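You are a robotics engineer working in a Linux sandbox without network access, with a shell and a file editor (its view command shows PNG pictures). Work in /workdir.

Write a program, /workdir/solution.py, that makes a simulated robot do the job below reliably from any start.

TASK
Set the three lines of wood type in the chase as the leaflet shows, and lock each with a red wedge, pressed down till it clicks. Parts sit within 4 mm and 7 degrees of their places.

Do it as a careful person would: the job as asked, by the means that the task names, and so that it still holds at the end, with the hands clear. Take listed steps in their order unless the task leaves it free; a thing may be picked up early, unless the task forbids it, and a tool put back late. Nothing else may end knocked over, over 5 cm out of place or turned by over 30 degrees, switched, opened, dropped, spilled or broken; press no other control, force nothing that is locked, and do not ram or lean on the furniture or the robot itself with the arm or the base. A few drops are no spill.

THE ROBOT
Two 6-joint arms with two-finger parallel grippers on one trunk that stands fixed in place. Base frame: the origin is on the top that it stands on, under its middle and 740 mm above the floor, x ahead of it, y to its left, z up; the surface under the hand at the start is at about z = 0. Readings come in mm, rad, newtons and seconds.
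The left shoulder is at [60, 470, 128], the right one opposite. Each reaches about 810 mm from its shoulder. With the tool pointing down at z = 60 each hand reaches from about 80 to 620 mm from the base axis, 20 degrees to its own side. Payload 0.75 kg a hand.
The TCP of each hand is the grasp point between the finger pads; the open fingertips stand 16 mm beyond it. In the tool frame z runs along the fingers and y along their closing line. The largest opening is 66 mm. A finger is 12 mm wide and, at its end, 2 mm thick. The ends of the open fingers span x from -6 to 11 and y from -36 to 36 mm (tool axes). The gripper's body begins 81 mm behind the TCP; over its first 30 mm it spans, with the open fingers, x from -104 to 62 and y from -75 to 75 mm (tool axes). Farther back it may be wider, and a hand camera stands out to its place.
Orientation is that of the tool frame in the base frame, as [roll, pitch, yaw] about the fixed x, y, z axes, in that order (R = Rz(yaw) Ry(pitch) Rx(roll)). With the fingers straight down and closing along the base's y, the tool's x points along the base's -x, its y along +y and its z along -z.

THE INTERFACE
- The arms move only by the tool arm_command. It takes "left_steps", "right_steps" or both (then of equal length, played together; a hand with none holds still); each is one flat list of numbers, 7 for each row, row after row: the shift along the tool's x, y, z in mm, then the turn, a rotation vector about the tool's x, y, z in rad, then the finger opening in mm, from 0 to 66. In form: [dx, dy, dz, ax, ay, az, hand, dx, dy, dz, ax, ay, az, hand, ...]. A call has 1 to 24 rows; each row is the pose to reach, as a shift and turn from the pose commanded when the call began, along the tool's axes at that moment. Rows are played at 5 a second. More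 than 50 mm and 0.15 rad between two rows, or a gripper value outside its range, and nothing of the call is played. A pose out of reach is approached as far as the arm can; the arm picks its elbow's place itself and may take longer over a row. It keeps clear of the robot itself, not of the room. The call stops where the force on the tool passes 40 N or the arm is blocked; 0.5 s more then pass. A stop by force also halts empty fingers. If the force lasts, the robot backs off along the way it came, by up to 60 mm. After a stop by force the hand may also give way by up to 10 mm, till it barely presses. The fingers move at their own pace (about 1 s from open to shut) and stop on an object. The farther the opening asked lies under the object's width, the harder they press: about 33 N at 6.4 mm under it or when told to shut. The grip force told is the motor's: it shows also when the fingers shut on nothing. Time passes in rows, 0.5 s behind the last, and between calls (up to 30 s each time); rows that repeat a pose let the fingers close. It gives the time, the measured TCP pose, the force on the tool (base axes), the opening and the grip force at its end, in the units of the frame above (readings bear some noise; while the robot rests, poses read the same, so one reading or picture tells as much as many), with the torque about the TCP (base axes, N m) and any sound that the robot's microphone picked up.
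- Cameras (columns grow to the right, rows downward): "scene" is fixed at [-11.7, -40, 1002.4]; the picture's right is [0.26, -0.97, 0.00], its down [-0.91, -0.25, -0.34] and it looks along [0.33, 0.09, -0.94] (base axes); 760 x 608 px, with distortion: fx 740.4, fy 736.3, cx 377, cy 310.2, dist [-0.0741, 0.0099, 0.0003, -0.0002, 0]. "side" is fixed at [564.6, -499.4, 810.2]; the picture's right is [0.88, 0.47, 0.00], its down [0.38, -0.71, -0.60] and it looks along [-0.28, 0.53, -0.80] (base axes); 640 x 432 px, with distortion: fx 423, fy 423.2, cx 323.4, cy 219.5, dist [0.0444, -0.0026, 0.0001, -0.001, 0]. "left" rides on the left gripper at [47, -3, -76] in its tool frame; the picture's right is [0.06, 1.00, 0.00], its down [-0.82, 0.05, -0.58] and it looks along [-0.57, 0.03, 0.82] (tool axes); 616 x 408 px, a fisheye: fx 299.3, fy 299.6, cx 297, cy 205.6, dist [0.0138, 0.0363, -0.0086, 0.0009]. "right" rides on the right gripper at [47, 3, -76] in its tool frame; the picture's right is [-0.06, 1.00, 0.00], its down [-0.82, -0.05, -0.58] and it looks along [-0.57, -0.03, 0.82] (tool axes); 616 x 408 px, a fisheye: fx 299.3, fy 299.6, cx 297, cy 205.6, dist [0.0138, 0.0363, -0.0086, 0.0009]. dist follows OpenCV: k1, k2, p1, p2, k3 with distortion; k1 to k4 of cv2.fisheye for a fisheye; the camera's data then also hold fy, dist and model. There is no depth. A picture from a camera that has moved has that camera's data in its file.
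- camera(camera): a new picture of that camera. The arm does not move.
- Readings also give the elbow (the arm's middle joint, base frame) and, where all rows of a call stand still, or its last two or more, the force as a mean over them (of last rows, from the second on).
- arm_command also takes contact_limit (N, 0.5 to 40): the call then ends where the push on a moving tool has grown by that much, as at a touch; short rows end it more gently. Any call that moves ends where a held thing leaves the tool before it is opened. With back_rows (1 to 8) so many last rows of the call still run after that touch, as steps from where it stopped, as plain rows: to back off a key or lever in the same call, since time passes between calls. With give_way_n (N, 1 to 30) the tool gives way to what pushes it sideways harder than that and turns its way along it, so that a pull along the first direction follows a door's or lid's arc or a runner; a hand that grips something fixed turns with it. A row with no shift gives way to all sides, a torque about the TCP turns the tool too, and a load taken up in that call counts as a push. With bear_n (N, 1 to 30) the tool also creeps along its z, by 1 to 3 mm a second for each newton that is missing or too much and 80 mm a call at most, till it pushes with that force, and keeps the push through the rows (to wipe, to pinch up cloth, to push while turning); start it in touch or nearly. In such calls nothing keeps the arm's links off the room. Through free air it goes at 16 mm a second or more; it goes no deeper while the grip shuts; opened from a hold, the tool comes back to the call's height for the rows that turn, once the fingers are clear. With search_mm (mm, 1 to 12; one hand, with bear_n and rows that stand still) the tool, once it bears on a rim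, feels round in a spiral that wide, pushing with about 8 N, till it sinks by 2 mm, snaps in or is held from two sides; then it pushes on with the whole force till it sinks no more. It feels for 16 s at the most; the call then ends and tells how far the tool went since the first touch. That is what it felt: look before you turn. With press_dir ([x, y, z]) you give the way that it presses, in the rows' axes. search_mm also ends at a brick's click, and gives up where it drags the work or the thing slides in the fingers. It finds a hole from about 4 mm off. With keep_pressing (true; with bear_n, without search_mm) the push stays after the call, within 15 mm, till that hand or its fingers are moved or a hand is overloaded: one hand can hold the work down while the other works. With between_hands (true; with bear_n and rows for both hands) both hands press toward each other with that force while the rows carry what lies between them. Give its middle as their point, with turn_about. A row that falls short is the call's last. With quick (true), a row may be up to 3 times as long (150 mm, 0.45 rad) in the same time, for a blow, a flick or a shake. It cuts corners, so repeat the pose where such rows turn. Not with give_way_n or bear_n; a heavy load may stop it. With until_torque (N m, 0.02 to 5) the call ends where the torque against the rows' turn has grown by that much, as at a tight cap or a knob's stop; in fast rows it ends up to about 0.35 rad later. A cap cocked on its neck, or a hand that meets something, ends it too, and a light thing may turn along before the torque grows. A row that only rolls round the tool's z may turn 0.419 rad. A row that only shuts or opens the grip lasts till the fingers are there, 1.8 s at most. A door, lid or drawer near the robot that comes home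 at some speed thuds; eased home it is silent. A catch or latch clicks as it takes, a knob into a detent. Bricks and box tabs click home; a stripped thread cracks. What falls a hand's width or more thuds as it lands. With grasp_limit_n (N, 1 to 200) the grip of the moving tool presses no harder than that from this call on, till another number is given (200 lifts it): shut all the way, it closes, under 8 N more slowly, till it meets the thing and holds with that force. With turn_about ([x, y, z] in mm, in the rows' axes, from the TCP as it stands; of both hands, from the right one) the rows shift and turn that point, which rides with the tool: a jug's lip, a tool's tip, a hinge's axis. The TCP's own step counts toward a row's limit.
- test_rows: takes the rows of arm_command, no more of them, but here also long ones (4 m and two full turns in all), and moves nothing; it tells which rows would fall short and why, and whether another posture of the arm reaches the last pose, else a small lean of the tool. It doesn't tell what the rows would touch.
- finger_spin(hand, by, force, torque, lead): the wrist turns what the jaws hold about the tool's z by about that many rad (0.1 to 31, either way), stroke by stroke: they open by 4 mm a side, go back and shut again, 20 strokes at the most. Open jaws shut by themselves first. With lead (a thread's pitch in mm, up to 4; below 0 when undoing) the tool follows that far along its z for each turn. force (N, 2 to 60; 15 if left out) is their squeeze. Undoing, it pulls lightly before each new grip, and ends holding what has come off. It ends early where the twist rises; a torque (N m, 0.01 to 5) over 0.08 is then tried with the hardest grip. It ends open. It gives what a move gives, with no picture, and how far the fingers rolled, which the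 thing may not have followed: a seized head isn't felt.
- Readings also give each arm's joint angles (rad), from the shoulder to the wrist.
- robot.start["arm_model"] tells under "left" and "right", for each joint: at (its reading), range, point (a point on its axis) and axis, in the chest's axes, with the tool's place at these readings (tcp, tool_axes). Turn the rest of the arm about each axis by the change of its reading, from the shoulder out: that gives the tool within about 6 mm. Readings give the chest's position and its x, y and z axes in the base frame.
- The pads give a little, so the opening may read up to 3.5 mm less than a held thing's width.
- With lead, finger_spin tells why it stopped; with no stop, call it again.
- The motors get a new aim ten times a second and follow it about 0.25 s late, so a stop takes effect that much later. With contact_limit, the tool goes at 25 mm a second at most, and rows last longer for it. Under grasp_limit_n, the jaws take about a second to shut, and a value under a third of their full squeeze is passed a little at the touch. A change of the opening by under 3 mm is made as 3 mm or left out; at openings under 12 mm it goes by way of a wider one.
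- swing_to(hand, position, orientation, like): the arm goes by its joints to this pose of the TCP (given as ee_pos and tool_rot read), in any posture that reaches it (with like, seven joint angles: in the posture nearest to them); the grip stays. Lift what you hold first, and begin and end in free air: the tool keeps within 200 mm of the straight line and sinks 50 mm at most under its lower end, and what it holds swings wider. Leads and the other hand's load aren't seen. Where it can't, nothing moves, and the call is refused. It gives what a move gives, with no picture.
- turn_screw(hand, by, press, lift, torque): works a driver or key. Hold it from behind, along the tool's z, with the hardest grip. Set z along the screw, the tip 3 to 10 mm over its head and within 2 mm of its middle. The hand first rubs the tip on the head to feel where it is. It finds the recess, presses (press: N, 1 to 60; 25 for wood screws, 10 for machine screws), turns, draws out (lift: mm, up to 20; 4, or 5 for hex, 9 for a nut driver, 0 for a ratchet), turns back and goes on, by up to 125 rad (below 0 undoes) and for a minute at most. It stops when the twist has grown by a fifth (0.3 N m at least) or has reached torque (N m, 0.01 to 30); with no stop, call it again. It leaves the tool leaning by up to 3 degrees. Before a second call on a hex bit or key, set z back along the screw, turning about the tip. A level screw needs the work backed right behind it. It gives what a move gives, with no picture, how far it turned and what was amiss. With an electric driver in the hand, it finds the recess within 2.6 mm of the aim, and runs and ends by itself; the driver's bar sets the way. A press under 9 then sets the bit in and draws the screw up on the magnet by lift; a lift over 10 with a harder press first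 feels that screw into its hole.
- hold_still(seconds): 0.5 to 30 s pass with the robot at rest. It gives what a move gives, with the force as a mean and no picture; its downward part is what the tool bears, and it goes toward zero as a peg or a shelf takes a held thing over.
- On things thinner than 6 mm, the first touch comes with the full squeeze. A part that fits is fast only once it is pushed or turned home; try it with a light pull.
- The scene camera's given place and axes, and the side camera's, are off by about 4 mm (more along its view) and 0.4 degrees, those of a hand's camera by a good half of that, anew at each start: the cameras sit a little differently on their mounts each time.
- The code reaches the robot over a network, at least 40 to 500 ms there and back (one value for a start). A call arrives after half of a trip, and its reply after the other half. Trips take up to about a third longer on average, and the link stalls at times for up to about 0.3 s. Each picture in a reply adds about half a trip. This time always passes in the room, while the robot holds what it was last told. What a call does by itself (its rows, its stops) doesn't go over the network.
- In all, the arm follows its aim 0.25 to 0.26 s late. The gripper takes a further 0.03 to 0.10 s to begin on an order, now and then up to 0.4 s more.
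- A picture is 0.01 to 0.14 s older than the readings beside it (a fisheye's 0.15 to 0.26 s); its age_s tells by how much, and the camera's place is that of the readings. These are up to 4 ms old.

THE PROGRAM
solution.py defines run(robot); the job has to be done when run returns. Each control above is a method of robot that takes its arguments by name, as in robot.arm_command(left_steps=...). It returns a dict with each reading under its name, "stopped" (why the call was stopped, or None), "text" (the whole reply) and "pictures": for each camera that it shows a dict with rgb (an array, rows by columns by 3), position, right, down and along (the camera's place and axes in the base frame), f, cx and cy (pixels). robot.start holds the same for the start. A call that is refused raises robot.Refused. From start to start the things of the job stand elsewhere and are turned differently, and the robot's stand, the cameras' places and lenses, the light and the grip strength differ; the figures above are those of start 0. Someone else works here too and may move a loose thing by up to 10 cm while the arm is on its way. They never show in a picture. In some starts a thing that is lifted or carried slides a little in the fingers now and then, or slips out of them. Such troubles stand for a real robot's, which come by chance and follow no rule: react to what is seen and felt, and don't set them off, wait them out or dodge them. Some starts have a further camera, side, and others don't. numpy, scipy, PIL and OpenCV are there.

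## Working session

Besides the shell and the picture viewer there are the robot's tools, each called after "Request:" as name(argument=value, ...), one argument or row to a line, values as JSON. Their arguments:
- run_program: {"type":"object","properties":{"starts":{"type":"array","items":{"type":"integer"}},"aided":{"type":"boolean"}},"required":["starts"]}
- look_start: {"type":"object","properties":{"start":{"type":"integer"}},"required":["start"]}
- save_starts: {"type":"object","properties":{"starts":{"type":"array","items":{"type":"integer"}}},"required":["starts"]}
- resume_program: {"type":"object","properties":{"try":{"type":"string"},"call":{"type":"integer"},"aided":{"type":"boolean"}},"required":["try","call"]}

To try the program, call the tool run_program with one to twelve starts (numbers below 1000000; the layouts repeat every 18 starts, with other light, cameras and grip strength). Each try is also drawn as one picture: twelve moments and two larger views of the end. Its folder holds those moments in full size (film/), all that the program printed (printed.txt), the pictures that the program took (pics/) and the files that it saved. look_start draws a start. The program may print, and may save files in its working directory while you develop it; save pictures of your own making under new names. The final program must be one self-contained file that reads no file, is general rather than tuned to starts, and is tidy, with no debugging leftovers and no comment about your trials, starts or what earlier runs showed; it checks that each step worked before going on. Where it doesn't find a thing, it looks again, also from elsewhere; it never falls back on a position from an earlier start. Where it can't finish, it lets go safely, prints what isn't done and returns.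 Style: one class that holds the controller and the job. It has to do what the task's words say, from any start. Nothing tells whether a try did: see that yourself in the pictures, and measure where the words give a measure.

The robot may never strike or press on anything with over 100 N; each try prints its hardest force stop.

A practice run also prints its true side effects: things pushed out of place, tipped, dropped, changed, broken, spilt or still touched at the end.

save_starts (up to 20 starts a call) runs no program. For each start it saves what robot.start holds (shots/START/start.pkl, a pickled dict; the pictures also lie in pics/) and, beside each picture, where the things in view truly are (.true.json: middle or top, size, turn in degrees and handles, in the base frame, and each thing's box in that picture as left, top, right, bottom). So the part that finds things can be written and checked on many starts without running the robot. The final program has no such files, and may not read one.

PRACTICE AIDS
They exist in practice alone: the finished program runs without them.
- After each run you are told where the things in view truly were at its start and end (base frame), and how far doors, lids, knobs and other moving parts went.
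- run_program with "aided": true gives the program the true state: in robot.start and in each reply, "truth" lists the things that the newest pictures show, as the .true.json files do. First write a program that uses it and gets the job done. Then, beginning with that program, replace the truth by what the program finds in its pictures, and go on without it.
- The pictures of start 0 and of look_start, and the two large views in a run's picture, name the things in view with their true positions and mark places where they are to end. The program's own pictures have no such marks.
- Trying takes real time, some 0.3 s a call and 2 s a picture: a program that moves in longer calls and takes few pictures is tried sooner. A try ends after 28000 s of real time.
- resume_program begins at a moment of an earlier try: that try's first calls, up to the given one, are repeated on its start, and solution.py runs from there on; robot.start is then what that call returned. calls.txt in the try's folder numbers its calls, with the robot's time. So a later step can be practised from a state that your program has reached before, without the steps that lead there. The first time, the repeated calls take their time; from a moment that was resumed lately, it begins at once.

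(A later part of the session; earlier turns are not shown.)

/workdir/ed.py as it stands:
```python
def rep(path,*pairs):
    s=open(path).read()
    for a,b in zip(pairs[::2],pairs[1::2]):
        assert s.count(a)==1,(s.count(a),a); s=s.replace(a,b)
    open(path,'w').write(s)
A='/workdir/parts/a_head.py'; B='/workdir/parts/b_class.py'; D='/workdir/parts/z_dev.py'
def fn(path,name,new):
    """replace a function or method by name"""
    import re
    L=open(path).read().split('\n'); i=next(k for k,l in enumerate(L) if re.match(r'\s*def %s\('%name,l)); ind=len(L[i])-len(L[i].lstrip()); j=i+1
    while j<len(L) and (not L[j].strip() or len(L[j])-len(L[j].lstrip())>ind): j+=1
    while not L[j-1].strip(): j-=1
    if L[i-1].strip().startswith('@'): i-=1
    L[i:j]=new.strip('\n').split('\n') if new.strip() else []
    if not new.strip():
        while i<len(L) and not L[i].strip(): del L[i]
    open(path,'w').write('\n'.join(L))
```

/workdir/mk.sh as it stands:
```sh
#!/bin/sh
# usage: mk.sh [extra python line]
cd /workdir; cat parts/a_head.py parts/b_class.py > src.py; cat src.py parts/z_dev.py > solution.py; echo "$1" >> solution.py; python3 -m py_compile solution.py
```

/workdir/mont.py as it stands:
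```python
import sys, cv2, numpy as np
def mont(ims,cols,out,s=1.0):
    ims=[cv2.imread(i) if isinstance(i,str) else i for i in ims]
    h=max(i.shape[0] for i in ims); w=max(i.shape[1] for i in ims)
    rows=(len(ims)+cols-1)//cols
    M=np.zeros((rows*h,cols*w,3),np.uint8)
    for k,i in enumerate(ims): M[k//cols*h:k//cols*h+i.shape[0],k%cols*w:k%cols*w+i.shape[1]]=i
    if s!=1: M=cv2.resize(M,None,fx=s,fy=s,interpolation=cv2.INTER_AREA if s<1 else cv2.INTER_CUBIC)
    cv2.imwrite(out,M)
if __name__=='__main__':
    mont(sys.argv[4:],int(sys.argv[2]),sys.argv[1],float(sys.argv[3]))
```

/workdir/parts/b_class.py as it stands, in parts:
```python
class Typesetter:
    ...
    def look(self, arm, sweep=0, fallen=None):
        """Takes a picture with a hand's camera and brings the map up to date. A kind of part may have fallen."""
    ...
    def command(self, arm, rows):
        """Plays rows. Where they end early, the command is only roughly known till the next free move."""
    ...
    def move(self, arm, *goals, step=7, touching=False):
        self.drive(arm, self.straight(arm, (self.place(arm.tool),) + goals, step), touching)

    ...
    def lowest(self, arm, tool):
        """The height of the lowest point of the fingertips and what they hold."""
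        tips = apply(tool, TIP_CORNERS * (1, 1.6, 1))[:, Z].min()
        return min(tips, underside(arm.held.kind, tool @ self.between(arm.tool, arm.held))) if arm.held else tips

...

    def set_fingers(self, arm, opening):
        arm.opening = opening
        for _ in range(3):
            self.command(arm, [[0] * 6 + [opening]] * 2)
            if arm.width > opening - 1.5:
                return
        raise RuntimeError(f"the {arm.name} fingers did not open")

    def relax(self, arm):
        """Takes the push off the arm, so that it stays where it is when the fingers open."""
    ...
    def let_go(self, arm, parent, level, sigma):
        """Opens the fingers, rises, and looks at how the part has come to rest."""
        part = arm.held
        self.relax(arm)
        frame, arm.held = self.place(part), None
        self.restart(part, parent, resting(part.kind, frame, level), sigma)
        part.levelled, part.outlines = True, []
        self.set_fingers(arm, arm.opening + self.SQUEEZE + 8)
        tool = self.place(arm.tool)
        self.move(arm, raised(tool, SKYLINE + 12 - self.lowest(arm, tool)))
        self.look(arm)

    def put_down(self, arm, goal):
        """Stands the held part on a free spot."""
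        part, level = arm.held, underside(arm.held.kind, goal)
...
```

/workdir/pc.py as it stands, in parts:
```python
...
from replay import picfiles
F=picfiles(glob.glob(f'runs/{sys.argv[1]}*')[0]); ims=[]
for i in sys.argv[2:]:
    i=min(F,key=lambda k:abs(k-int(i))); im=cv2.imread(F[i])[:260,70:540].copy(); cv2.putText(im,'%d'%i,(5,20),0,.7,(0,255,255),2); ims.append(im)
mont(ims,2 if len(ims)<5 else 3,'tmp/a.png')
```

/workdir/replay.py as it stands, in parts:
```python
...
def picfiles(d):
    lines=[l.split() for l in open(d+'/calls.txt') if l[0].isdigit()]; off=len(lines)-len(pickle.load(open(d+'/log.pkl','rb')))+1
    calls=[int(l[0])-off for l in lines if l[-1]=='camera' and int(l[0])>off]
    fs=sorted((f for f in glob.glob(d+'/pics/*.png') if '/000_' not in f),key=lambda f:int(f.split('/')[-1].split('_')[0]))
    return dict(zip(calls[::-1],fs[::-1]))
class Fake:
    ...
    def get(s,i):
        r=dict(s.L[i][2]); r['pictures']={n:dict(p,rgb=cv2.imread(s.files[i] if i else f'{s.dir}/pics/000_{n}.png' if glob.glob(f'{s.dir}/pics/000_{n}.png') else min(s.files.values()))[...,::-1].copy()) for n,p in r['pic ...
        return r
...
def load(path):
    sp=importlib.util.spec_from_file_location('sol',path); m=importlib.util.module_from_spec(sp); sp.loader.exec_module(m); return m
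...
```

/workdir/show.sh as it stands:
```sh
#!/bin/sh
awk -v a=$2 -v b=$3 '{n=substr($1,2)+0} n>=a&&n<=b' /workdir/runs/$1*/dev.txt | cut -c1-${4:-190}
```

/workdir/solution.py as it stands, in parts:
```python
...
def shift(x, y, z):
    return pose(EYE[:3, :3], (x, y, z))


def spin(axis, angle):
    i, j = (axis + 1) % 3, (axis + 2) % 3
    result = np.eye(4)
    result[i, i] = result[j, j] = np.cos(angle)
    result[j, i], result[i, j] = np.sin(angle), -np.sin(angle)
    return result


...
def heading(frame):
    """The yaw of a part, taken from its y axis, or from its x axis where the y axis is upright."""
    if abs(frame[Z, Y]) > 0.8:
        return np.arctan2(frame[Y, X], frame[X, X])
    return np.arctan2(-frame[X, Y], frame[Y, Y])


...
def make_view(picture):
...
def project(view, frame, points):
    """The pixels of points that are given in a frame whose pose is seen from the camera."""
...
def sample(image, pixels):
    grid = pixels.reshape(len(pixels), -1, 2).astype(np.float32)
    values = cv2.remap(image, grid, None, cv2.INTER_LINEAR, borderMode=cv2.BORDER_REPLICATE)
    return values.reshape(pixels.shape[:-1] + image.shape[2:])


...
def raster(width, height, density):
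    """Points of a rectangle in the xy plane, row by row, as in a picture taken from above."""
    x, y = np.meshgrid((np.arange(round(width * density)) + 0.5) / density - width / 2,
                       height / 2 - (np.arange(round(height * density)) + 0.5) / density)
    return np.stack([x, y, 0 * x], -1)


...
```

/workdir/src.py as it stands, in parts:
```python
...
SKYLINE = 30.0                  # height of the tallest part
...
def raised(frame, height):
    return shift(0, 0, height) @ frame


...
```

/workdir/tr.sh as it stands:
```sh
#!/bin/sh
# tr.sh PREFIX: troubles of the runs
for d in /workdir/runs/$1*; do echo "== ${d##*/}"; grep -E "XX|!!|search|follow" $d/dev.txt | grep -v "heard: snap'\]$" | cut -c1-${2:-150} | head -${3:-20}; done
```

Request:
run_program(
  starts=[150,151,152,153,154,155,156,157],
)

```text
start 150: the program ran to its end; ended at 1153 s after 567 calls; force stops 0; side effects: none; picture: runs/018_start150/film.png
truly, at the start (base frame, mm): type chase middle [261.0, 68.0, 7.0], turned 179.0 degrees; letter t block middle [434.0, -207.0, 18.0], turned -40.0 degrees; letter e block middle [437.0, 379.0, 18.0], turned -90.0 degrees; letter a block middle [298.0, -186.0, 18.0], turned -129.0 degrees; letter r block middle [345.0, 389.0, 18.0], turned 74.0 degrees; leaf ornament middle [288.0, 380.0, 18.0], turned -5.0 degrees; flower ornament middle [329.0, -252.0, 18.0], turned 112.0 degrees; letter g block middle [332.0, 267.0, 18.0], turned 142.0 degrees; letter l block middle [281.0, 265.0, 18.0], turned -90.0 degrees; letter u block middle [463.0, -141.0, 18.0], turned -160.0 degrees; letter e block middle [415.0, -154.0, 18.0], turned -121.0 degrees; letter c block middle [364.0, -328.0, 18.0], turned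 99.0 degrees; letter r block middle [256.0, -138.0, 18.0], turned -161.0 degrees; letter e block middle [363.0, 211.0, 18.0], turned -99.0 degrees; letter a block middle [431.0, 267.0, 18.0], turned -99.0 degrees; letter t block middle [283.0, 200.0, 18.0], turned -148.0 degrees
truly, at the end (base frame, mm): type chase middle [261.0, 68.0, 7.0], turned 179.0 degrees; letter t block middle [196.0, 19.0, 17.0], turned 179.0 degrees; letter e block middle [307.0, 68.0, 17.0], turned 179.0 degrees; letter a block middle [240.0, 18.0, 17.0], turned 179.0 degrees; letter r block middle [219.0, 118.0, 17.0], turned 179.0 degrees; leaf ornament middle [295.0, 19.0, 17.0], turned 179.0 degrees; flower ornament middle [208.0, 69.0, 17.0], turned 179.0 degrees; letter g block middle [241.0, 69.0, 17.0], turned 179.0 degrees; letter l block middle [263.0, 68.0, 17.0], turned 179.0 degrees; letter u block middle [285.0, 68.0, 17.0], turned 179.0 degrees; letter e block middle [218.0, 19.0, 17.0], turned 179.0 degrees; letter c block middle [197.0, 119.0, 17.0], turned 179.0 degrees; letter r block middle [262.0, 18.0, 17.0], turned 179.0 degrees; letter e block middle [241.0, 118.0, 17.0], turned 179.0 degrees; letter a block middle [263.0, 118.0, 17.0], turned 179.0 degrees; letter t block middle [285.0, 118.0, 17.0], turned 179.0 degrees
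[567 1153s] END done 19 cpu 95 troubles 0

start 151: the program ran to its end; ended at 1059 s after 496 calls; force stops 0; side effects: none; picture: runs/018_start151/film.png
truly, at the start (base frame, mm): type chase middle [328.0, -42.0, 7.0], turned -87.0 degrees; letter t block middle [261.0, -435.0, 18.0], turned -135.0 degrees; letter e block middle [391.0, 161.0, 18.0], turned 127.0 degrees; letter a block middle [374.0, -303.0, 18.0], turned 165.0 degrees; letter r block middle [343.0, 298.0, 18.0], turned -62.0 degrees; leaf ornament middle [367.0, 94.0, 18.0], turned 172.0 degrees; flower ornament middle [367.0, -384.0, 18.0], turned -75.0 degrees; letter g block middle [452.0, 242.0, 18.0], turned 57.0 degrees; letter l block middle [305.0, 89.0, 18.0], turned 103.0 degrees; letter u block middle [440.0, -278.0, 18.0], turned 134.0 degrees; letter e block middle [439.0, -330.0, 18.0], turned 2.0 degrees; letter c block middle [436.0, -411.0, 18.0], turned -82.0 degrees; letter r block middle [259.0, -259.0, 18.0], turned 46.0 degrees; letter e block middle [277.0, 129.0, 18.0], turned -84.0 degrees; letter a block middle [456.0, 160.0, 18.0], turned -100.0 degrees; letter t block middle [327.0, 169.0, 18.0], turned 76.0 degrees
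truly, at the end (base frame, mm): type chase middle [328.0, -42.0, 7.0], turned -87.0 degrees; letter t block middle [380.0, -104.0, 17.0], turned -87.0 degrees; letter e block middle [326.0, 4.0, 17.0], turned -87.0 degrees; letter a block middle [379.0, -60.0, 17.0], turned -87.0 degrees; letter r block middle [282.0, -87.0, 17.0], turned -87.0 degrees; leaf ornament middle [376.0, -4.0, 17.0], turned -86.0 degrees; flower ornament middle [330.0, -95.0, 17.0], turned -87.0 degrees; letter g block middle [329.0, -62.0, 17.0], turned -87.0 degrees; letter l block middle [328.0, -40.0, 17.0], turned -87.0 degrees; letter u block middle [326.0, -18.0, 17.0], turned -87.0 degrees; letter e block middle [279.0, -65.0, 17.0], turned -87.0 degrees; letter c block middle [282.0, -109.0, 17.0], turned -87.0 degrees; letter r block middle [377.0, -37.0, 17.0], turned -87.0 degrees; letter e block middle [276.0, 1.0, 17.0], turned -87.0 degrees; letter a block middle [279.0, -43.0, 17.0], turned -87.0 degrees; letter t block middle [277.0, -21.0, 17.0], turned -87.0 degrees
[496 1059s] END done 19 cpu 78 troubles 2

start 152: the program ran to its end; ended at 1043 s after 521 calls; force stops 0; side effects: none; picture: runs/018_start152/film.png
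truly, at the start (base frame, mm): type chase middle [260.0, 36.0, 7.0], turned 79.0 degrees; letter t block middle [286.0, -136.0, 18.0], turned 114.0 degrees; letter e block middle [279.0, 229.0, 18.0], turned -123.0 degrees; letter a block middle [364.0, -193.0, 18.0], turned -98.0 degrees; letter r block middle [355.0, 390.0, 18.0], turned -80.0 degrees; leaf ornament middle [279.0, 386.0, 18.0], turned -4.0 degrees; flower ornament middle [454.0, -307.0, 18.0], turned 12.0 degrees; letter g block middle [397.0, 324.0, 18.0], turned 2.0 degrees; letter l block middle [453.0, 403.0, 18.0], turned 145.0 degrees; letter u block middle [433.0, -139.0, 18.0], turned -93.0 degrees; letter e block middle [372.0, -238.0, 18.0], turned -141.0 degrees; letter c block middle [293.0, -286.0, 18.0], turned -158.0 degrees; letter r block middle [259.0, -205.0, 18.0], turned -133.0 degrees; letter e block middle [350.0, 201.0, 18.0], turned 83.0 degrees; letter a block middle [438.0, 278.0, 18.0], turned -166.0 degrees; letter t block middle [351.0, 274.0, 18.0], turned -87.0 degrees
truly, at the end (base frame, mm): type chase middle [260.0, 36.0, 7.0], turned 79.0 degrees; letter t block middle [304.0, 3.0, 17.0], turned 79.0 degrees; letter e block middle [312.0, 47.0, 17.0], turned 79.0 degrees; letter a block middle [308.0, 25.0, 17.0], turned 79.0 degrees; letter r block middle [210.0, 44.0, 17.0], turned 79.0 degrees; leaf ornament middle [204.0, 12.0, 17.0], turned 79.0 degrees; flower ornament middle [270.0, 88.0, 17.0], turned 79.0 degrees; letter g block middle [263.0, 56.0, 17.0], turned 79.0 degrees; letter l block middle [259.0, 35.0, 17.0], turned 79.0 degrees; letter u block middle [255.0, 13.0, 17.0], turned 79.0 degrees; letter e block middle [299.0, -18.0, 17.0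], turned 79.0 degrees; letter c block middle [320.0, 90.0, 17.0], turned 79.0 degrees; letter r block middle [316.0, 68.0, 17.0], turned 79.0 degrees; letter e block middle [219.0, 87.0, 17.0], turned 79.0 degrees; letter a block middle [215.0, 66.0, 17.0], turned 79.0 degrees; letter t block middle [223.0, 109.0, 17.0], turned 79.0 degrees
[521 1043s] END done 19 cpu 75 troubles 1

start 153: the program ran to its end; ended at 980 s after 485 calls; force stops 0; side effects: none; picture: runs/018_start153/film.png
truly, at the start (base frame, mm): type chase middle [289.0, 42.0, 7.0], turned -178.0 degrees; letter t block middle [426.0, -193.0, 18.0], turned 47.0 degrees; letter e block middle [437.0, 379.0, 18.0], turned -90.0 degrees; letter a block middle [462.0, -299.0, 18.0], turned -57.0 degrees; letter r block middle [342.0, 397.0, 18.0], turned -148.0 degrees; leaf ornament middle [288.0, 380.0, 18.0], turned -5.0 degrees; flower ornament middle [304.0, -320.0, 18.0], turned -100.0 degrees; letter g block middle [431.0, 325.0, 18.0], turned -92.0 degrees; letter l block middle [281.0, 265.0, 18.0], turned -90.0 degrees; letter u block middle [433.0, -139.0, 18.0], turned -93.0 degrees; letter e block middle [278.0, -143.0, 18.0], turned -95.0 degrees; letter c block middle [296.0, -250.0, 18.0], turned -173.0 degrees; letter r block middle [378.0, -188.0, 18.0], turned 75.0 degrees; letter e block middle [338.0, 221.0, 18.0], turned 47.0 degrees; letter a block middle [431.0, 267.0, 18.0], turned -99.0 degrees; letter t block middle [310.0, 317.0, 18.0], turned 25.0 degrees
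truly, at the end (base frame, mm): type chase middle [289.0, 42.0, 7.0], turned -178.0 degrees; letter t block middle [227.0, -9.0, 17.0], turned -178.0 degrees; letter e block middle [268.0, 92.0, 17.0], turned -178.0 degrees; letter a block middle [271.0, -8.0, 17.0], turned -178.0 degrees; letter r block middle [246.0, 91.0, 17.0], turned -178.0 degrees; leaf ornament middle [326.0, -6.0, 17.0], turned -178.0 degrees; flower ornament middle [236.0, 41.0, 17.0], turned 2.0 degrees; letter g block middle [270.0, 42.0, 17.0], turned -178.0 degrees; letter l block middle [292.0, 43.0, 17.0], turned -178.0 degrees; letter u block middle [314.0, 43.0, 17.0], turned -178.0 degrees; letter e block middle [334.0, 93.0, 17.0], turned -178.0 degrees; letter c block middle [224.0, 90.0, 17.0], turned -178.0 degrees; letter r block middle [293.0, -7.0, 17.0], turned -178.0 degrees; letter e block middle [336.0, 44.0, 17.0], turned -178.0 degrees; letter a block middle [290.0, 92.0, 17.0], turned -178.0 degrees; letter t block middle [312.0, 93.0, 17.0], turned -178.0 degrees
[485 980s] END done 19 cpu 72 troubles 0

start 154: the program ran to its end; ended at 1116 s after 513 calls; force stops 0; side effects: none; picture: runs/018_start154/film.png
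truly, at the start (base frame, mm): type chase middle [372.0, 27.0, 7.0], turned -1.0 degrees; letter t block middle [409.0, -150.0, 18.0], turned -158.0 degrees; letter e block middle [461.0, 396.0, 18.0], turned 148.0 degrees; letter a block middle [504.0, -364.0, 12.0], turned 56.0 degrees; letter r block middle [364.0, 381.0, 18.0], turned -82.0 degrees; leaf ornament middle [288.0, 380.0, 18.0], turned -5.0 degrees; flower ornament middle [266.0, -310.0, 18.0], turned 32.0 degrees; letter g block middle [451.0, 337.0, 18.0], turned -64.0 degrees; letter l block middle [465.0, 213.0, 18.0], turned -26.0 degrees; letter u block middle [267.0, -189.0, 18.0], turned 47.0 degrees; letter e block middle [370.0, -193.0, 18.0], turned 91.0 degrees; letter c block middle [408.0, -314.0, 18.0], turned 178.0 degrees; letter r block middle [283.0, -248.0, 18.0], turned -178.0 degrees; letter e block middle [276.0, 191.0, 18.0], turned -82.0 degrees; letter a block middle [431.0, 267.0, 18.0], turned -99.0 degrees; letter t block middle [356.0, 266.0, 18.0], turned -89.0 degrees
truly, at the end (base frame, mm): type chase middle [374.0, 28.0, 7.0], turned 1.0 degrees; letter t block middle [351.0, -21.0, 17.0], turned 1.0 degrees; letter e block middle [416.0, 78.0, 17.0], turned 1.0 degrees; letter a block middle [373.0, -20.0, 17.0], turned 1.0 degrees; letter r block middle [372.0, 77.0, 17.0], turned 1.0 degrees; leaf ornament middle [339.0, 77.0, 17.0], turned 1.0 degrees; flower ornament middle [427.0, 29.0, 17.0], turned -179.0 degrees; letter g block middle [394.0, 28.0, 17.0], turned 1.0 degrees; letter l block middle [372.0, 28.0, 17.0], turned 1.0 degrees; letter u block middle [350.0, 29.0, 17.0], turned 1.0 degrees; letter e block middle [395.0, -20.0, 17.0], turned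 1.0 degrees; letter c block middle [439.0, -20.0, 17.0], turned 1.0 degrees; letter r block middle [417.0, -20.0, 17.0], turned 1.0 degrees; letter e block middle [328.0, 27.0, 17.0], turned 1.0 degrees; letter a block middle [394.0, 78.0, 17.0], turned 1.0 degrees; letter t block middle [438.0, 78.0, 17.0], turned 1.0 degrees
[513 1116s] END done 19 cpu 88 troubles 0

start 155: the program ran to its end; ended at 1157 s after 552 calls; force stops 0; side effects: none; picture: runs/018_start155/film.png
truly, at the start (base frame, mm): type chase middle [367.0, -6.0, 7.0], turned -85.0 degrees; letter t block middle [459.0, -263.0, 18.0], turned 8.0 degrees; letter e block middle [304.0, 283.0, 18.0], turned -113.0 degrees; letter a block middle [355.0, -366.0, 18.0], turned 70.0 degrees; letter r block middle [364.0, 331.0, 18.0], turned -82.0 degrees; leaf ornament middle [288.0, 330.0, 18.0], turned -5.0 degrees; flower ornament middle [320.0, -302.0, 18.0], turned -151.0 degrees; letter g block middle [460.0, 267.0, 18.0], turned -154.0 degrees; letter l block middle [281.0, 215.0, 18.0], turned -90.0 degrees; letter u block middle [407.0, -184.0, 18.0], turned 49.0 degrees; letter e block middle [256.0, -346.0, 18.0], turned 150.0 degrees; letter c block middle [301.0, -371.0, 18.0], turned -149.0 degrees; letter r block middle [377.0, -286.0, 18.0], turned -13.0 degrees; letter e block middle [298.0, 173.0, 18.0], turned -23.0 degrees; letter a block middle [407.0, 232.0, 18.0], turned 71.0 degrees; letter t block middle [353.0, 186.0, 18.0], turned 174.0 degrees
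truly, at the end (base frame, mm): type chase middle [367.0, -7.0, 7.0], turned -85.0 degrees; letter t block middle [421.0, -66.0, 17.0], turned -85.0 degrees; letter e block middle [313.0, 35.0, 17.0], turned -85.0 degrees; letter a block middle [418.0, -22.0, 17.0], turned -85.0 degrees; letter r block middle [415.0, 0.0, 17.0], turned -85.0 degrees; leaf ornament middle [414.0, 33.0, 17.0], turned -85.0 degrees; flower ornament middle [371.0, -59.0, 17.0], turned -85.0 degrees; letter g block middle [369.0, -26.0, 17.0], turned -85.0 degrees; letter l block middle [367.0, -4.0, 17.0], turned -85.0 degrees; letter u block middle [364.0, 17.0, 17.0], turned -85.0 degrees; letter e block middle [419.0, -44.0, 17.0], turned -85.0 degrees; letter c block middle [323.0, -75.0, 17.0], turned -85.0 degrees; letter r block middle [321.0, -53.0, 17.0], turned -85.0 degrees; letter e block middle [363.0, 40.0, 17.0], turned -86.0 degrees; letter a block middle [317.0, -9.0, 17.0], turned -85.0 degrees; letter t block middle [316.0, 13.0, 17.0], turned -85.0 degrees
[552 1157s] END done 19 cpu 85 troubles 0

start 156: the program ran to its end; ended at 1239 s after 520 calls; force stops 0; side effects: none; picture: runs/018_start156/film.png
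truly, at the start (base frame, mm): type chase middle [351.0, 47.0, 7.0], turned 85.0 degrees; letter t block middle [462.0, -209.0, 18.0], turned -84.0 degrees; letter e block middle [332.0, 282.0, 18.0], turned 100.0 degrees; letter a block middle [294.0, -180.0, 18.0], turned -12.0 degrees; letter r block middle [364.0, 381.0, 18.0], turned -82.0 degrees; leaf ornament middle [288.0, 380.0, 18.0], turned -5.0 degrees; flower ornament middle [407.0, -204.0, 18.0], turned -25.0 degrees; letter g block middle [375.0, 255.0, 18.0], turned 5.0 degrees; letter l block middle [281.0, 265.0, 18.0], turned -90.0 degrees; letter u block middle [341.0, -201.0, 18.0], turned 109.0 degrees; letter e block middle [265.0, -128.0, 18.0], turned 57.0 degrees; letter c block middle [450.0, -318.0, 18.0], turned -161.0 degrees; letter r block middle [289.0, -241.0, 18.0], turned 11.0 degrees; letter e block middle [434.0, 319.0, 18.0], turned 41.0 degrees; letter a block middle [434.0, 240.0, 18.0], turned -71.0 degrees; letter t block middle [305.0, 204.0, 18.0], turned 118.0 degrees
truly, at the end (base frame, mm): type chase middle [351.0, 47.0, 7.0], turned 85.0 degrees; letter t block middle [399.0, 19.0, 17.0], turned 85.0 degrees; letter e block middle [305.0, 93.0, 17.0], turned 85.0 degrees; letter a block middle [401.0, 41.0, 17.0], turned 85.0 degrees; letter r block middle [302.0, 49.0, 17.0], turned 85.0 degrees; leaf ornament middle [299.0, 16.0, 17.0], turned 85.0 degrees; flower ornament middle [356.0, 100.0, 17.0], turned 85.0 degrees; letter g block middle [353.0, 67.0, 17.0], turned 85.0 degrees; letter l block middle [351.0, 45.0, 17.0], turned 85.0 degrees; letter u block middle [350.0, 23.0, 17.0], turned 85.0 degrees; letter e block middle [348.0, 1.0, 17.0],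 turned 85.0 degrees; letter c block middle [406.0, 107.0, 17.0], turned 85.0 degrees; letter r block middle [404.0, 85.0, 17.0], turned 85.0 degrees; letter e block middle [402.0, 63.0, 17.0], turned 85.0 degrees; letter a block middle [303.0, 71.0, 17.0], turned 85.0 degrees; letter t block middle [307.0, 115.0, 17.0], turned 85.0 degrees
[520 1239s] END done 19 cpu 74 troubles 1

start 157: the program ran to its end; ended at 1204 s after 517 calls; force stops 0; side effects: none; picture: runs/018_start157/film.png
truly, at the start (base frame, mm): type chase middle [306.0, 34.0, 7.0], turned 54.0 degrees; letter t block middle [434.0, -198.0, 18.0], turned -97.0 degrees; letter e block middle [414.0, 398.0, 18.0], turned 85.0 degrees; letter a block middle [364.0, -193.0, 18.0], turned -98.0 degrees; letter r block middle [464.0, 188.0, 18.0], turned 87.0 degrees; leaf ornament middle [288.0, 380.0, 18.0], turned -5.0 degrees; flower ornament middle [347.0, -282.0, 18.0], turned -132.0 degrees; letter g block middle [431.0, 325.0, 18.0], turned -92.0 degrees; letter l block middle [324.0, 248.0, 18.0], turned 36.0 degrees; letter u block middle [318.0, -200.0, 18.0], turned -14.0 degrees; letter e block middle [432.0, -242.0, 18.0], turned 179.0 degrees; letter c block middle [434.0, -309.0, 18.0], turned -84.0 degrees; letter r block middle [283.0, -252.0, 18.0], turned -62.0 degrees; letter e block middle [285.0, 314.0, 18.0], turned 163.0 degrees; letter a block middle [378.0, 204.0, 18.0], turned -176.0 degrees; letter t block middle [386.0, 278.0, 18.0], turned 82.0 degrees
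truly, at the end (base frame, mm): type chase middle [306.0, 34.0, 7.0], turned 54.0 degrees; letter t block middle [332.0, -15.0, 17.0], turned 54.0 degrees; letter e block middle [358.0, 21.0, 17.0], turned 54.0 degrees; letter a block middle [345.0, 3.0, 17.0], turned 54.0 degrees; letter r block middle [266.0, 62.0, 17.0], turned 54.0 degrees; leaf ornament middle [246.0, 35.0, 17.0], turned 54.0 degrees; flower ornament middle [337.0, 77.0, 17.0], turned -126.0 degrees; letter g block middle [317.0, 51.0, 17.0], turned 54.0 degrees; letter l block middle [305.0, 32.0, 17.0], turned 54.0 degrees; letter u block middle [292.0, 15.0, 17.0], turned 54.0 degrees; letter e block middle [319.0, -32.0, 17.0], turned 54.0 degrees; letter c block middle [384.0, 57.0, 17.0], turned 54.0 degrees; letter r block middle [371.0, 39.0, 17.0], turned 54.0 degrees; letter e block middle [291.0, 98.0, 17.0], turned 54.0 degrees; letter a block middle [278.0, 80.0, 17.0], turned 54.0 degrees; letter t block middle [304.0, 115.0, 17.0], turned 54.0 degrees
[517 1204s] END done 19 cpu 78 troubles 1
```

```bash
cd /workdir && ./tr.sh 018 130 6 | grep -B1 -v "^==" | grep -v "^--"; cat > ends.py <<'EOF'
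"""python3 ends.py PREFIX: the chase in the last picture of each run's final check"""
import sys,glob,cv2
from mont import mont
ims=[]
for d in sorted(glob.glob(f'runs/{sys.argv[1]}*')):
    f=max(glob.glob(d+'/pics/*.png'),key=lambda f:int(f.split('/')[-1].split('_')[0])); im=cv2.imread(f)[:250,110:490].copy()
    cv2.putText(im,d.split('start')[-1],(5,20),0,.7,(0,255,255),2); ims.append(im)
mont(ims,4,'tmp/a.png')
EOF
python3 ends.py 018; cat > tmp/fl.py <<'EOF'
import pickle,numpy as np,cv2
from numpy.linalg import inv,norm
from replay import Fake,load
m=load('/workdir/solution.py'); out=[]
for run in ('017_start149','017_start128'):
    f=Fake(run); P=[]
    for L in pickle.load(open(f'tmp/looks/{run}.pkl','rb')):
        for p in L['parts']:
            if p['kind']=='flower' and p['sighted'] and norm(p['F'][:3,3])<235 and not p['held']:
                r=f.get(L['n']); t=[t for t in r.get('truth',[]) if 'flower' in t['name']]
                if not t: continue
                v=m.make_view(r['pictures'][L['arm']]); F=p['F']@m.shift(0,0,m.FACE+.7)
                if np.cos(m.heading(L['eye']@F)-np.radians(t[0]['yaw']))<0: F=F@m.spin(2,np.pi)
                im=m.sample(v.image,m.project(v,F,m.raster(48,34,6))); P.append(im/im.mean()*110)
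    a=np.mean(P,0); print(len(P)); out.append(np.hstack([a,a[::-1,::-1],128+2*(a-a[::-1,::-1])]))
cv2.imwrite('tmp/b.png',np.clip(np.vstack(out),0,255)[...,::-1])
EOF
PYTHONPATH=. python3 tmp/fl.py
```

```text
== 018_start151
[153 334s]    XX pick the leaf is not where it was
[381 809s]    XX inspect a wedge could not be made out
== 018_start152
[446 887s]    XX insert the left fingers did not open
== 018_start154
[124 294s]   follow_chase
== 018_start156
[356 842s]    XX pick the E is not where it was
== 018_start157
[307 688s]    XX pick the A is not where it wasTraceback (most recent call last):
  File "/workdir/tmp/fl.py", line 1, in <module>
    import pickle,numpy as np,cv2
ModuleNotFoundError: No module named 'cv2'
```

View /workdir/tmp/a.png

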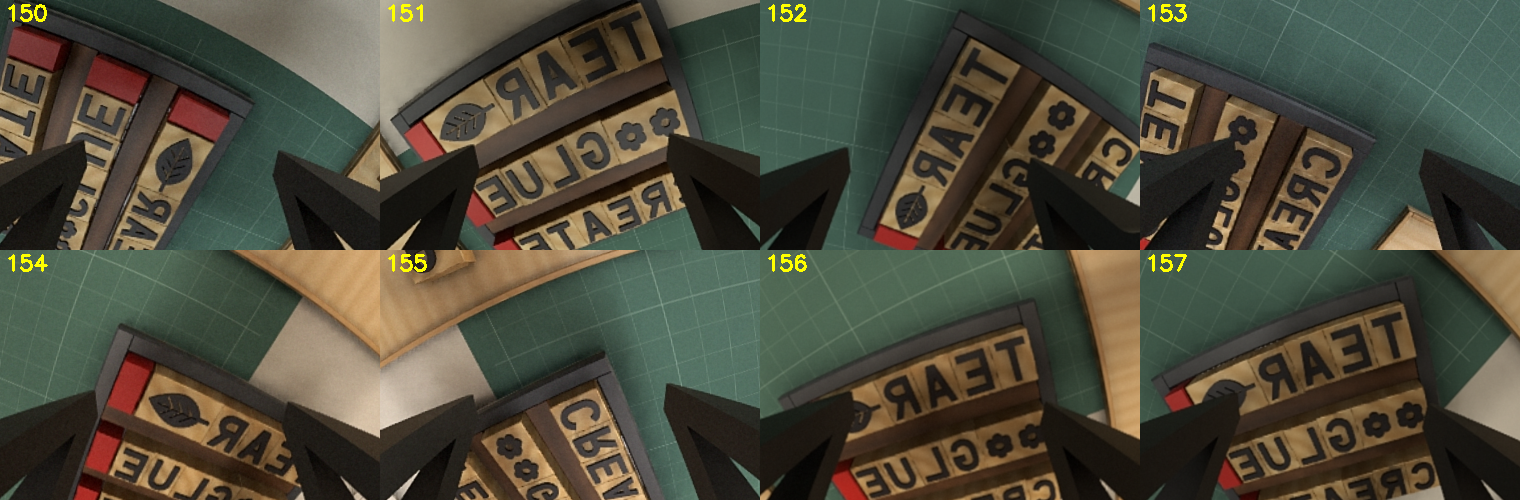

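View /workdir/tmp/b.png

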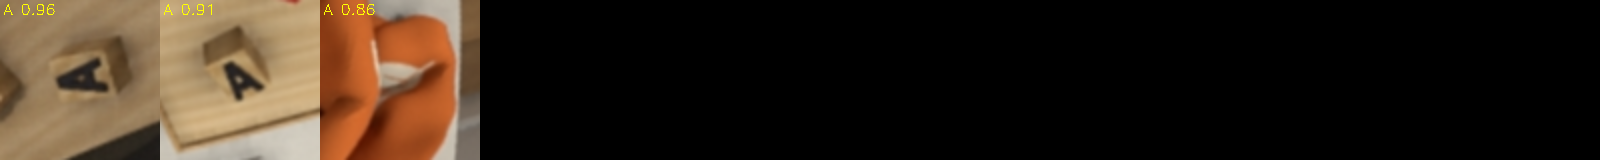

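```bash
cd /workdir && cp tmp/fl.py fl.py && python3 fl.py; cat > ends.py <<'EOF'
"""python3 ends.py PREFIX: the chase in the last film frame of each run"""
import sys,glob,cv2,numpy as np
from mont import mont
ims=[]
for d in sorted(glob.glob(f'runs/{sys.argv[1]}*')):
    fs=sorted(glob.glob(d+'/film/*.png')); a,b=cv2.imread(fs[-1]),cv2.imread(fs[2]); f=a.astype(np.float32)
    dark=(f.max(2)<70).astype(np.float32); wood=((f[...,2]>1.12*f[...,1])&(f[...,2]>1.4*f[...,0])&(f[...,2]>90)).astype(np.float32)
    g=cv2.cvtColor(a,6).astype(np.float32); tex=abs(g-cv2.GaussianBlur(g,(0,0),2)); ch=cv2.GaussianBlur(abs(f-cv2.imread(fs[0])).max(2),(0,0),14)
    s=cv2.GaussianBlur(tex*cv2.dilate(wood,np.ones((3,3))),(0,0),18)*ch; y,x=np.unravel_index(s.argmax(),s.shape); r=a.shape[1]//9
    im=cv2.resize(cv2.getRectSubPix(a,(2*r,2*r),(float(x),float(y))),(300,300),interpolation=cv2.INTER_CUBIC)
    cv2.putText(im,d.split('start')[-1],(5,20),0,.7,(0,255,255),2); ims.append(im)
mont(ims,4 if len(ims)<9 else 5 if len(ims)<11 else 6,'tmp/a.png')
EOF
python3 ends.py 018; ./show.sh 018_start152 436 462 150
```

```text
19
0
[442 878s]   pushed False F [-5.4, 10.3, 30.4] err [1.4 0.2 0.5]
[446 887s]    XX insert the left fingers did not open
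[446 887s]   pick right wedge [249. -26.  16.] up 1.0 lean 0
[449 896s]     travel l [200. 430. 250.] err [-0.9  0.7 -1.8]
[451 902s]     travel r [249. -21.  58.] err [-0.7 -0.6 -1.4]
[452 902s]     look r chase RCEUfwGL miss:wT dtool [ 0.2 -0.  -0.2  0.1  0.1 -0.2] 
[453 904s]     move  err [-0.1 -0.2 -0.8] F [0.8 1.9 3. ] w 42.0
[454 905s]   held w 29.0 [ 0.2 -0.   2.   0.   0.3  0. ]
[455 909s]     travel r [250. -20.  64.] err [ 0.2  0.4 -0.7]
[456 909s]     look r chase UfwGL miss:w dtool [-0.1  0.1  0.   0.1  0.1  0.1] ('hand', array([ 0.5, -0. ,  0.4, -0.3, -0.1, -0.7]))
[457 911s]     move  err [-1.   0.3 -2.7] F [-1.1 -1.7 -1.6] w 29.0
[458 911s]     look r chase UfwGL miss:w dtool [-0.2  0.   0.   0.1  0.1  0. ] ('hand', array([ 0.1, -0. ,  0.2, -0.1, -0.2, -0.2]))
[459 913s]     move  err [ 0.1 -0.4  1.4] F [2.2 5.3 1.6] w 29.0
[460 915s]     move T err [-0.9 -0.1 -0.5] F [-0.4  0.4  3. ] w 29.0
numpy/_core/fromnumeric.py:3860: RuntimeWarning: Mean of empty slice.
  return _methods._mean(a, axis=axis, dtype=dtype,
numpy/_core/_methods.py:144: RuntimeWarning: invalid value encountered in scalar divide
  ret = ret.dtype.type(ret / rcount)
Traceback (most recent call last):
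  File "/workdir/fl.py", line 15, in <module>
    a=np.mean(P,0); print(len(P)); out.append(np.hstack([a,a[::-1,::-1],128+2*(a-a[::-1,::-1])]))
                                                           ~^^^^^^^^^^^
IndexError: invalid index to scalar variable.
```

View /workdir/tmp/a.png

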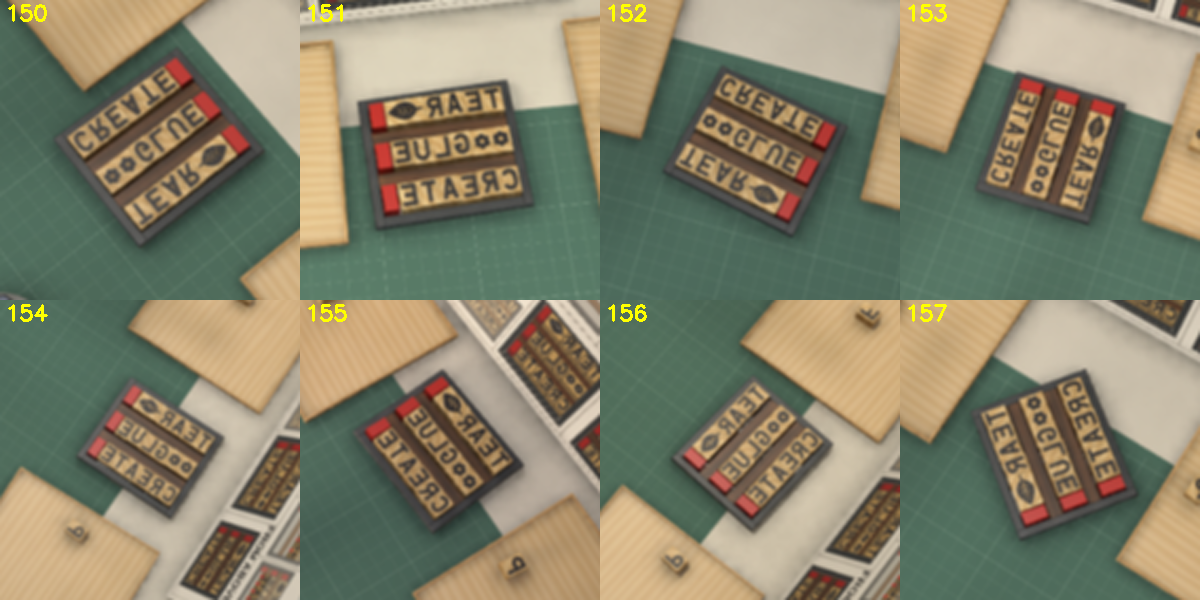

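View /workdir/tmp/b.png

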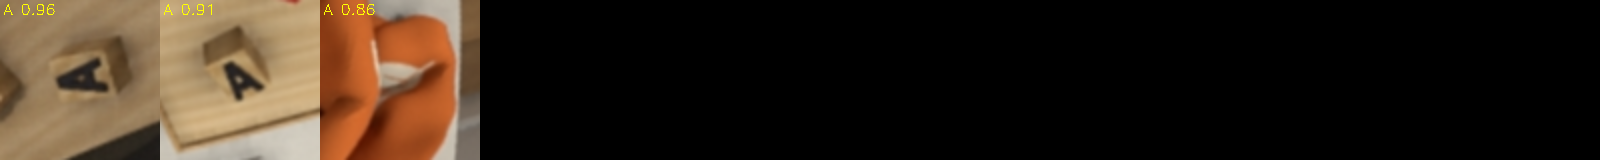

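```bash
cd /workdir && sed -i "s/('017_start149','017_start128')/('017_start149',)/" fl.py && python3 fl.py; ./show.sh 018_start152 426 446 150; ./show.sh 018_start152 460 470 150;  python3 - <<'EOF'
import pickle
L=pickle.load(open('runs/018_start152/log.pkl','rb'))
for i in range(437,449):
    n,k,r=L[i]
    if n=='arm_command': print(i,k[list(k)[0]][-1],r['left_gripper_width'],r['left_grip_force'],r['left_ft_force'],r['left_ee_pos'],r.get('heard'))
EOF
```

```text
19
[426 860s]     look l chase TEUEwl miss:w dtool [ 0.2 -0.1  0.  -0.3  0.   0. ] ('hand', array([-0.2,  0. ,  2.1, -0.1,  4.7,  0.1]))
[427 863s]     move  err [-0.9  2.   0.2] F [  4.6 -11.1  -0.5] w 29.0
[428 863s]     look l chase TEUEwl miss:w dtool [-0.1 -0.  -0.1 -0.   0.   0. ] ('hand', array([-0.2, -0. ,  0.5, -0. ,  0.4,  0. ]))
[429 864s]     move  err [-1.1  1.9  0.5] F [  3.3 -10.9  -0.4] w 29.0
[430 865s]     move  err [-0.6  0.8 -1.1] F [  3.1 -11.4   0. ] w 29.0
[431 867s]     move T err [ 0.5 -0.3 -0.1] F [ 0.9 -3.1  2.8] w 29.0
[442 878s]   pushed False F [-5.4, 10.3, 30.4] err [1.4 0.2 0.5]
[446 887s]    XX insert the left fingers did not open
[446 887s]   pick right wedge [249. -26.  16.] up 1.0 lean 0
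[460 915s]     move T err [-0.9 -0.1 -0.5] F [-0.4  0.4  3. ] w 29.0
[463 918s]    !! None ['heard: snap']
[463 918s]   pushed True F [-1.1, -3.2, 15.7] err [-1.2  0.3  0.6]
[466 921s]     move  err [-0.1  0.2  0.6] F [ 0.4 -1.  -3.7] w 38.1
[467 921s]     look r chase CEUfGL miss:ww dtool [ 0.3  0.   0.   0.   0.1 -0. ] 
[467 921s]   placed wedge [-1.6  0.3  0.1  0.1  0.2 -0.2] False chase [261.4  41.2] 79.3
[467 921s] FILL 3 wedge
[469 928s]     travel r [ 200. -430.  250.] err [ 1.3 -1.6 -1. ]
[470 932s]     travel l [422. 260.  76.] err [-1.1 -0.4 -2.4]
437 22.0 29.0 25.9 [-2.9, 4.3, 15.5] [245.8, -34.1, 27.7] None
438 22.0 28.7 26.6 [-2.5, 3.8, 22.0] [245.8, -34.2, 27.6] None
439 22.0 28.7 26.2 [-3.0, 5.9, 24.2] [245.8, -34.2, 27.6] None
440 22.0 28.7 26.3 [-4.2, 7.0, 25.4] [245.9, -34.2, 27.5] None
441 22.0 28.7 26.1 [-4.2, 8.7, 27.9] [245.9, -34.3, 27.5] None
442 22.0 28.7 25.7 [-5.4, 10.3, 30.4] [245.9, -34.3, 27.5] None
443 22.0 28.7 25.6 [-2.5, 5.0, 4.7] [245.7, -34.4, 27.6] None
444 38.0 29.4 0.0 [-0.6, -3.1, 9.9] [245.7, -34.3, 27.8] None
445 38.0 29.4 0.1 [-0.2, -2.2, 9.6] [245.7, -34.3, 27.8] None
446 38.0 29.4 0.0 [-0.1, -1.6, 9.0] [245.7, -34.3, 27.9] None
447 38.0 37.8 0.1 [-0.5, -0.6, -4.1] [247.2, -33.4, 71.3] None
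448 66.0 65.8 0.1 [5.5, -4.5, 2.8] [368.7, 193.3, 272.7] None[ WARN:0@0.869] global loadsave.cpp:1063 imwrite_ Unsupported depth image for selected encoder is fallbacked to CV_8U.
```

View /workdir/tmp/b.png

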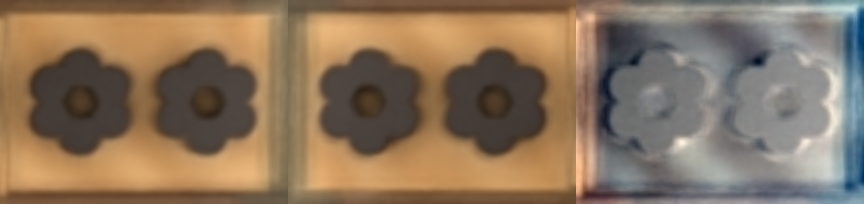

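```bash
cd /workdir && cat > tmp/e45.py <<'EOF'
from ed import *
fn(B,'set_fingers','''
    def set_fingers(self, arm, opening):
        """Sends the fingers to an opening and gives them time to get there."""
        arm.opening = opening
        for _ in range(3):
            self.command(arm, [[0] * 6 + [opening]] * 2)
            if arm.width > opening - 1.5:
                return
''')
rep(B,'''        self.move(arm, raised(tool, SKYLINE + 12 - self.lowest(arm, tool)))
        self.look(arm)
''','''        self.move(arm, raised(tool, SKYLINE + 12 - self.lowest(arm, tool)))
        if arm.width < arm.opening - 1.5:
            raise RuntimeError(f"the {arm.name} fingers did not open")
        self.look(arm)
''')
EOF
PYTHONPATH=. python3 tmp/e45.py && ./mk.sh ""; ./show.sh 018_start154 100 128 150 | grep -vE "travel|FILL"
```

```text
[102 246s]     look l  E miss: dtool [ 0.1 -0.   0.   0.   0.   0. ] 
[103 249s]     move  err [-0.9 -1.4 -1. ] F [1.5 0.2 3.3] w 41.9
[104 251s]   held w 28.8 [ 1.  -0.   2.3  0.   0.1 -0. ]
[107 261s]     look l chase wTE miss: dtool [-0.2  0.1 -0.1  0.1  0.1 -0. ] ('hand', array([-0. ,  0. ,  0.3,  0.1,  0.1,  0.2]))
[108 264s]     move  err [ 0.5 -0.  -0.9] F [ 1.8 -0.9  2.1] w 28.8
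[109 264s]     look l chase TE miss: dtool [-0.1 -0.2 -0.1  0.1 -0.   0. ] ('hand', array([0. , 0. , 0.2, 0.1, 0.1, 0. ]))
[110 266s]     move  err [-0.4 -0.1 -0.7] F [ 0.5 -1.8  2.2] w 28.8
[111 267s]     move T err [-0.2 -0.4 -0.5] F [ 1.3 -1.9  2.1] w 28.8
[112 269s]     move T err [ 1.9  0.3 -0.5] F [-9.1  9.1  0. ] w 28.8
[115 273s]     move  err [-1.   0.4  1.5] F [-1.2 -0.1 -3.8] w 37.8
[116 273s]     look l chase TE miss:w dtool [-2.5  0.1  0.4 -0.   0.5 -0.1] 
[116 273s]   placed E [-2.1 -0.6  0.2  0.4  0.  -0.2] True chase [374.5  26.4] -1.4
[116 273s]   pick left A [433. 268.  17.] up 1.0 lean 0
[119 282s]     look l  FA miss: dtool [ 0.4 -0.5 -0.1  0.   0.1  0. ] 
[120 284s]     move  err [-0.  -0.2 -0.2] F [ 0.3 -1.4  2.2] w 41.9
[121 286s]   held w 29.1 [ 0.1 -0.   1.5  0.   0.1 -0. ]
[124 294s]     look l  wTA miss: dtool [ 0.7 -0.1  0.3  0.   0.1 -0.1] ('hand', array([ 0.1, -0.1, -0.1,  0.1,  0.1,  0.3]))
[124 294s]   follow_chase
[126 298s]     look l chase wTLAE miss: dtool [-2.3  1.3  2.2  0.   0.   0.1] ('hand', array([ 0.2, -0.1, -0.3, -0.2,  0.4,  0. ]))
[128 304s]     look l chase wTA miss: dtool [ 0.5 -0.1 -0.1  0.  -0.1 -0.1] ('hand', array([ 0. ,  0. , -0.1,  0.1,  0.1, -0. ]))
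```

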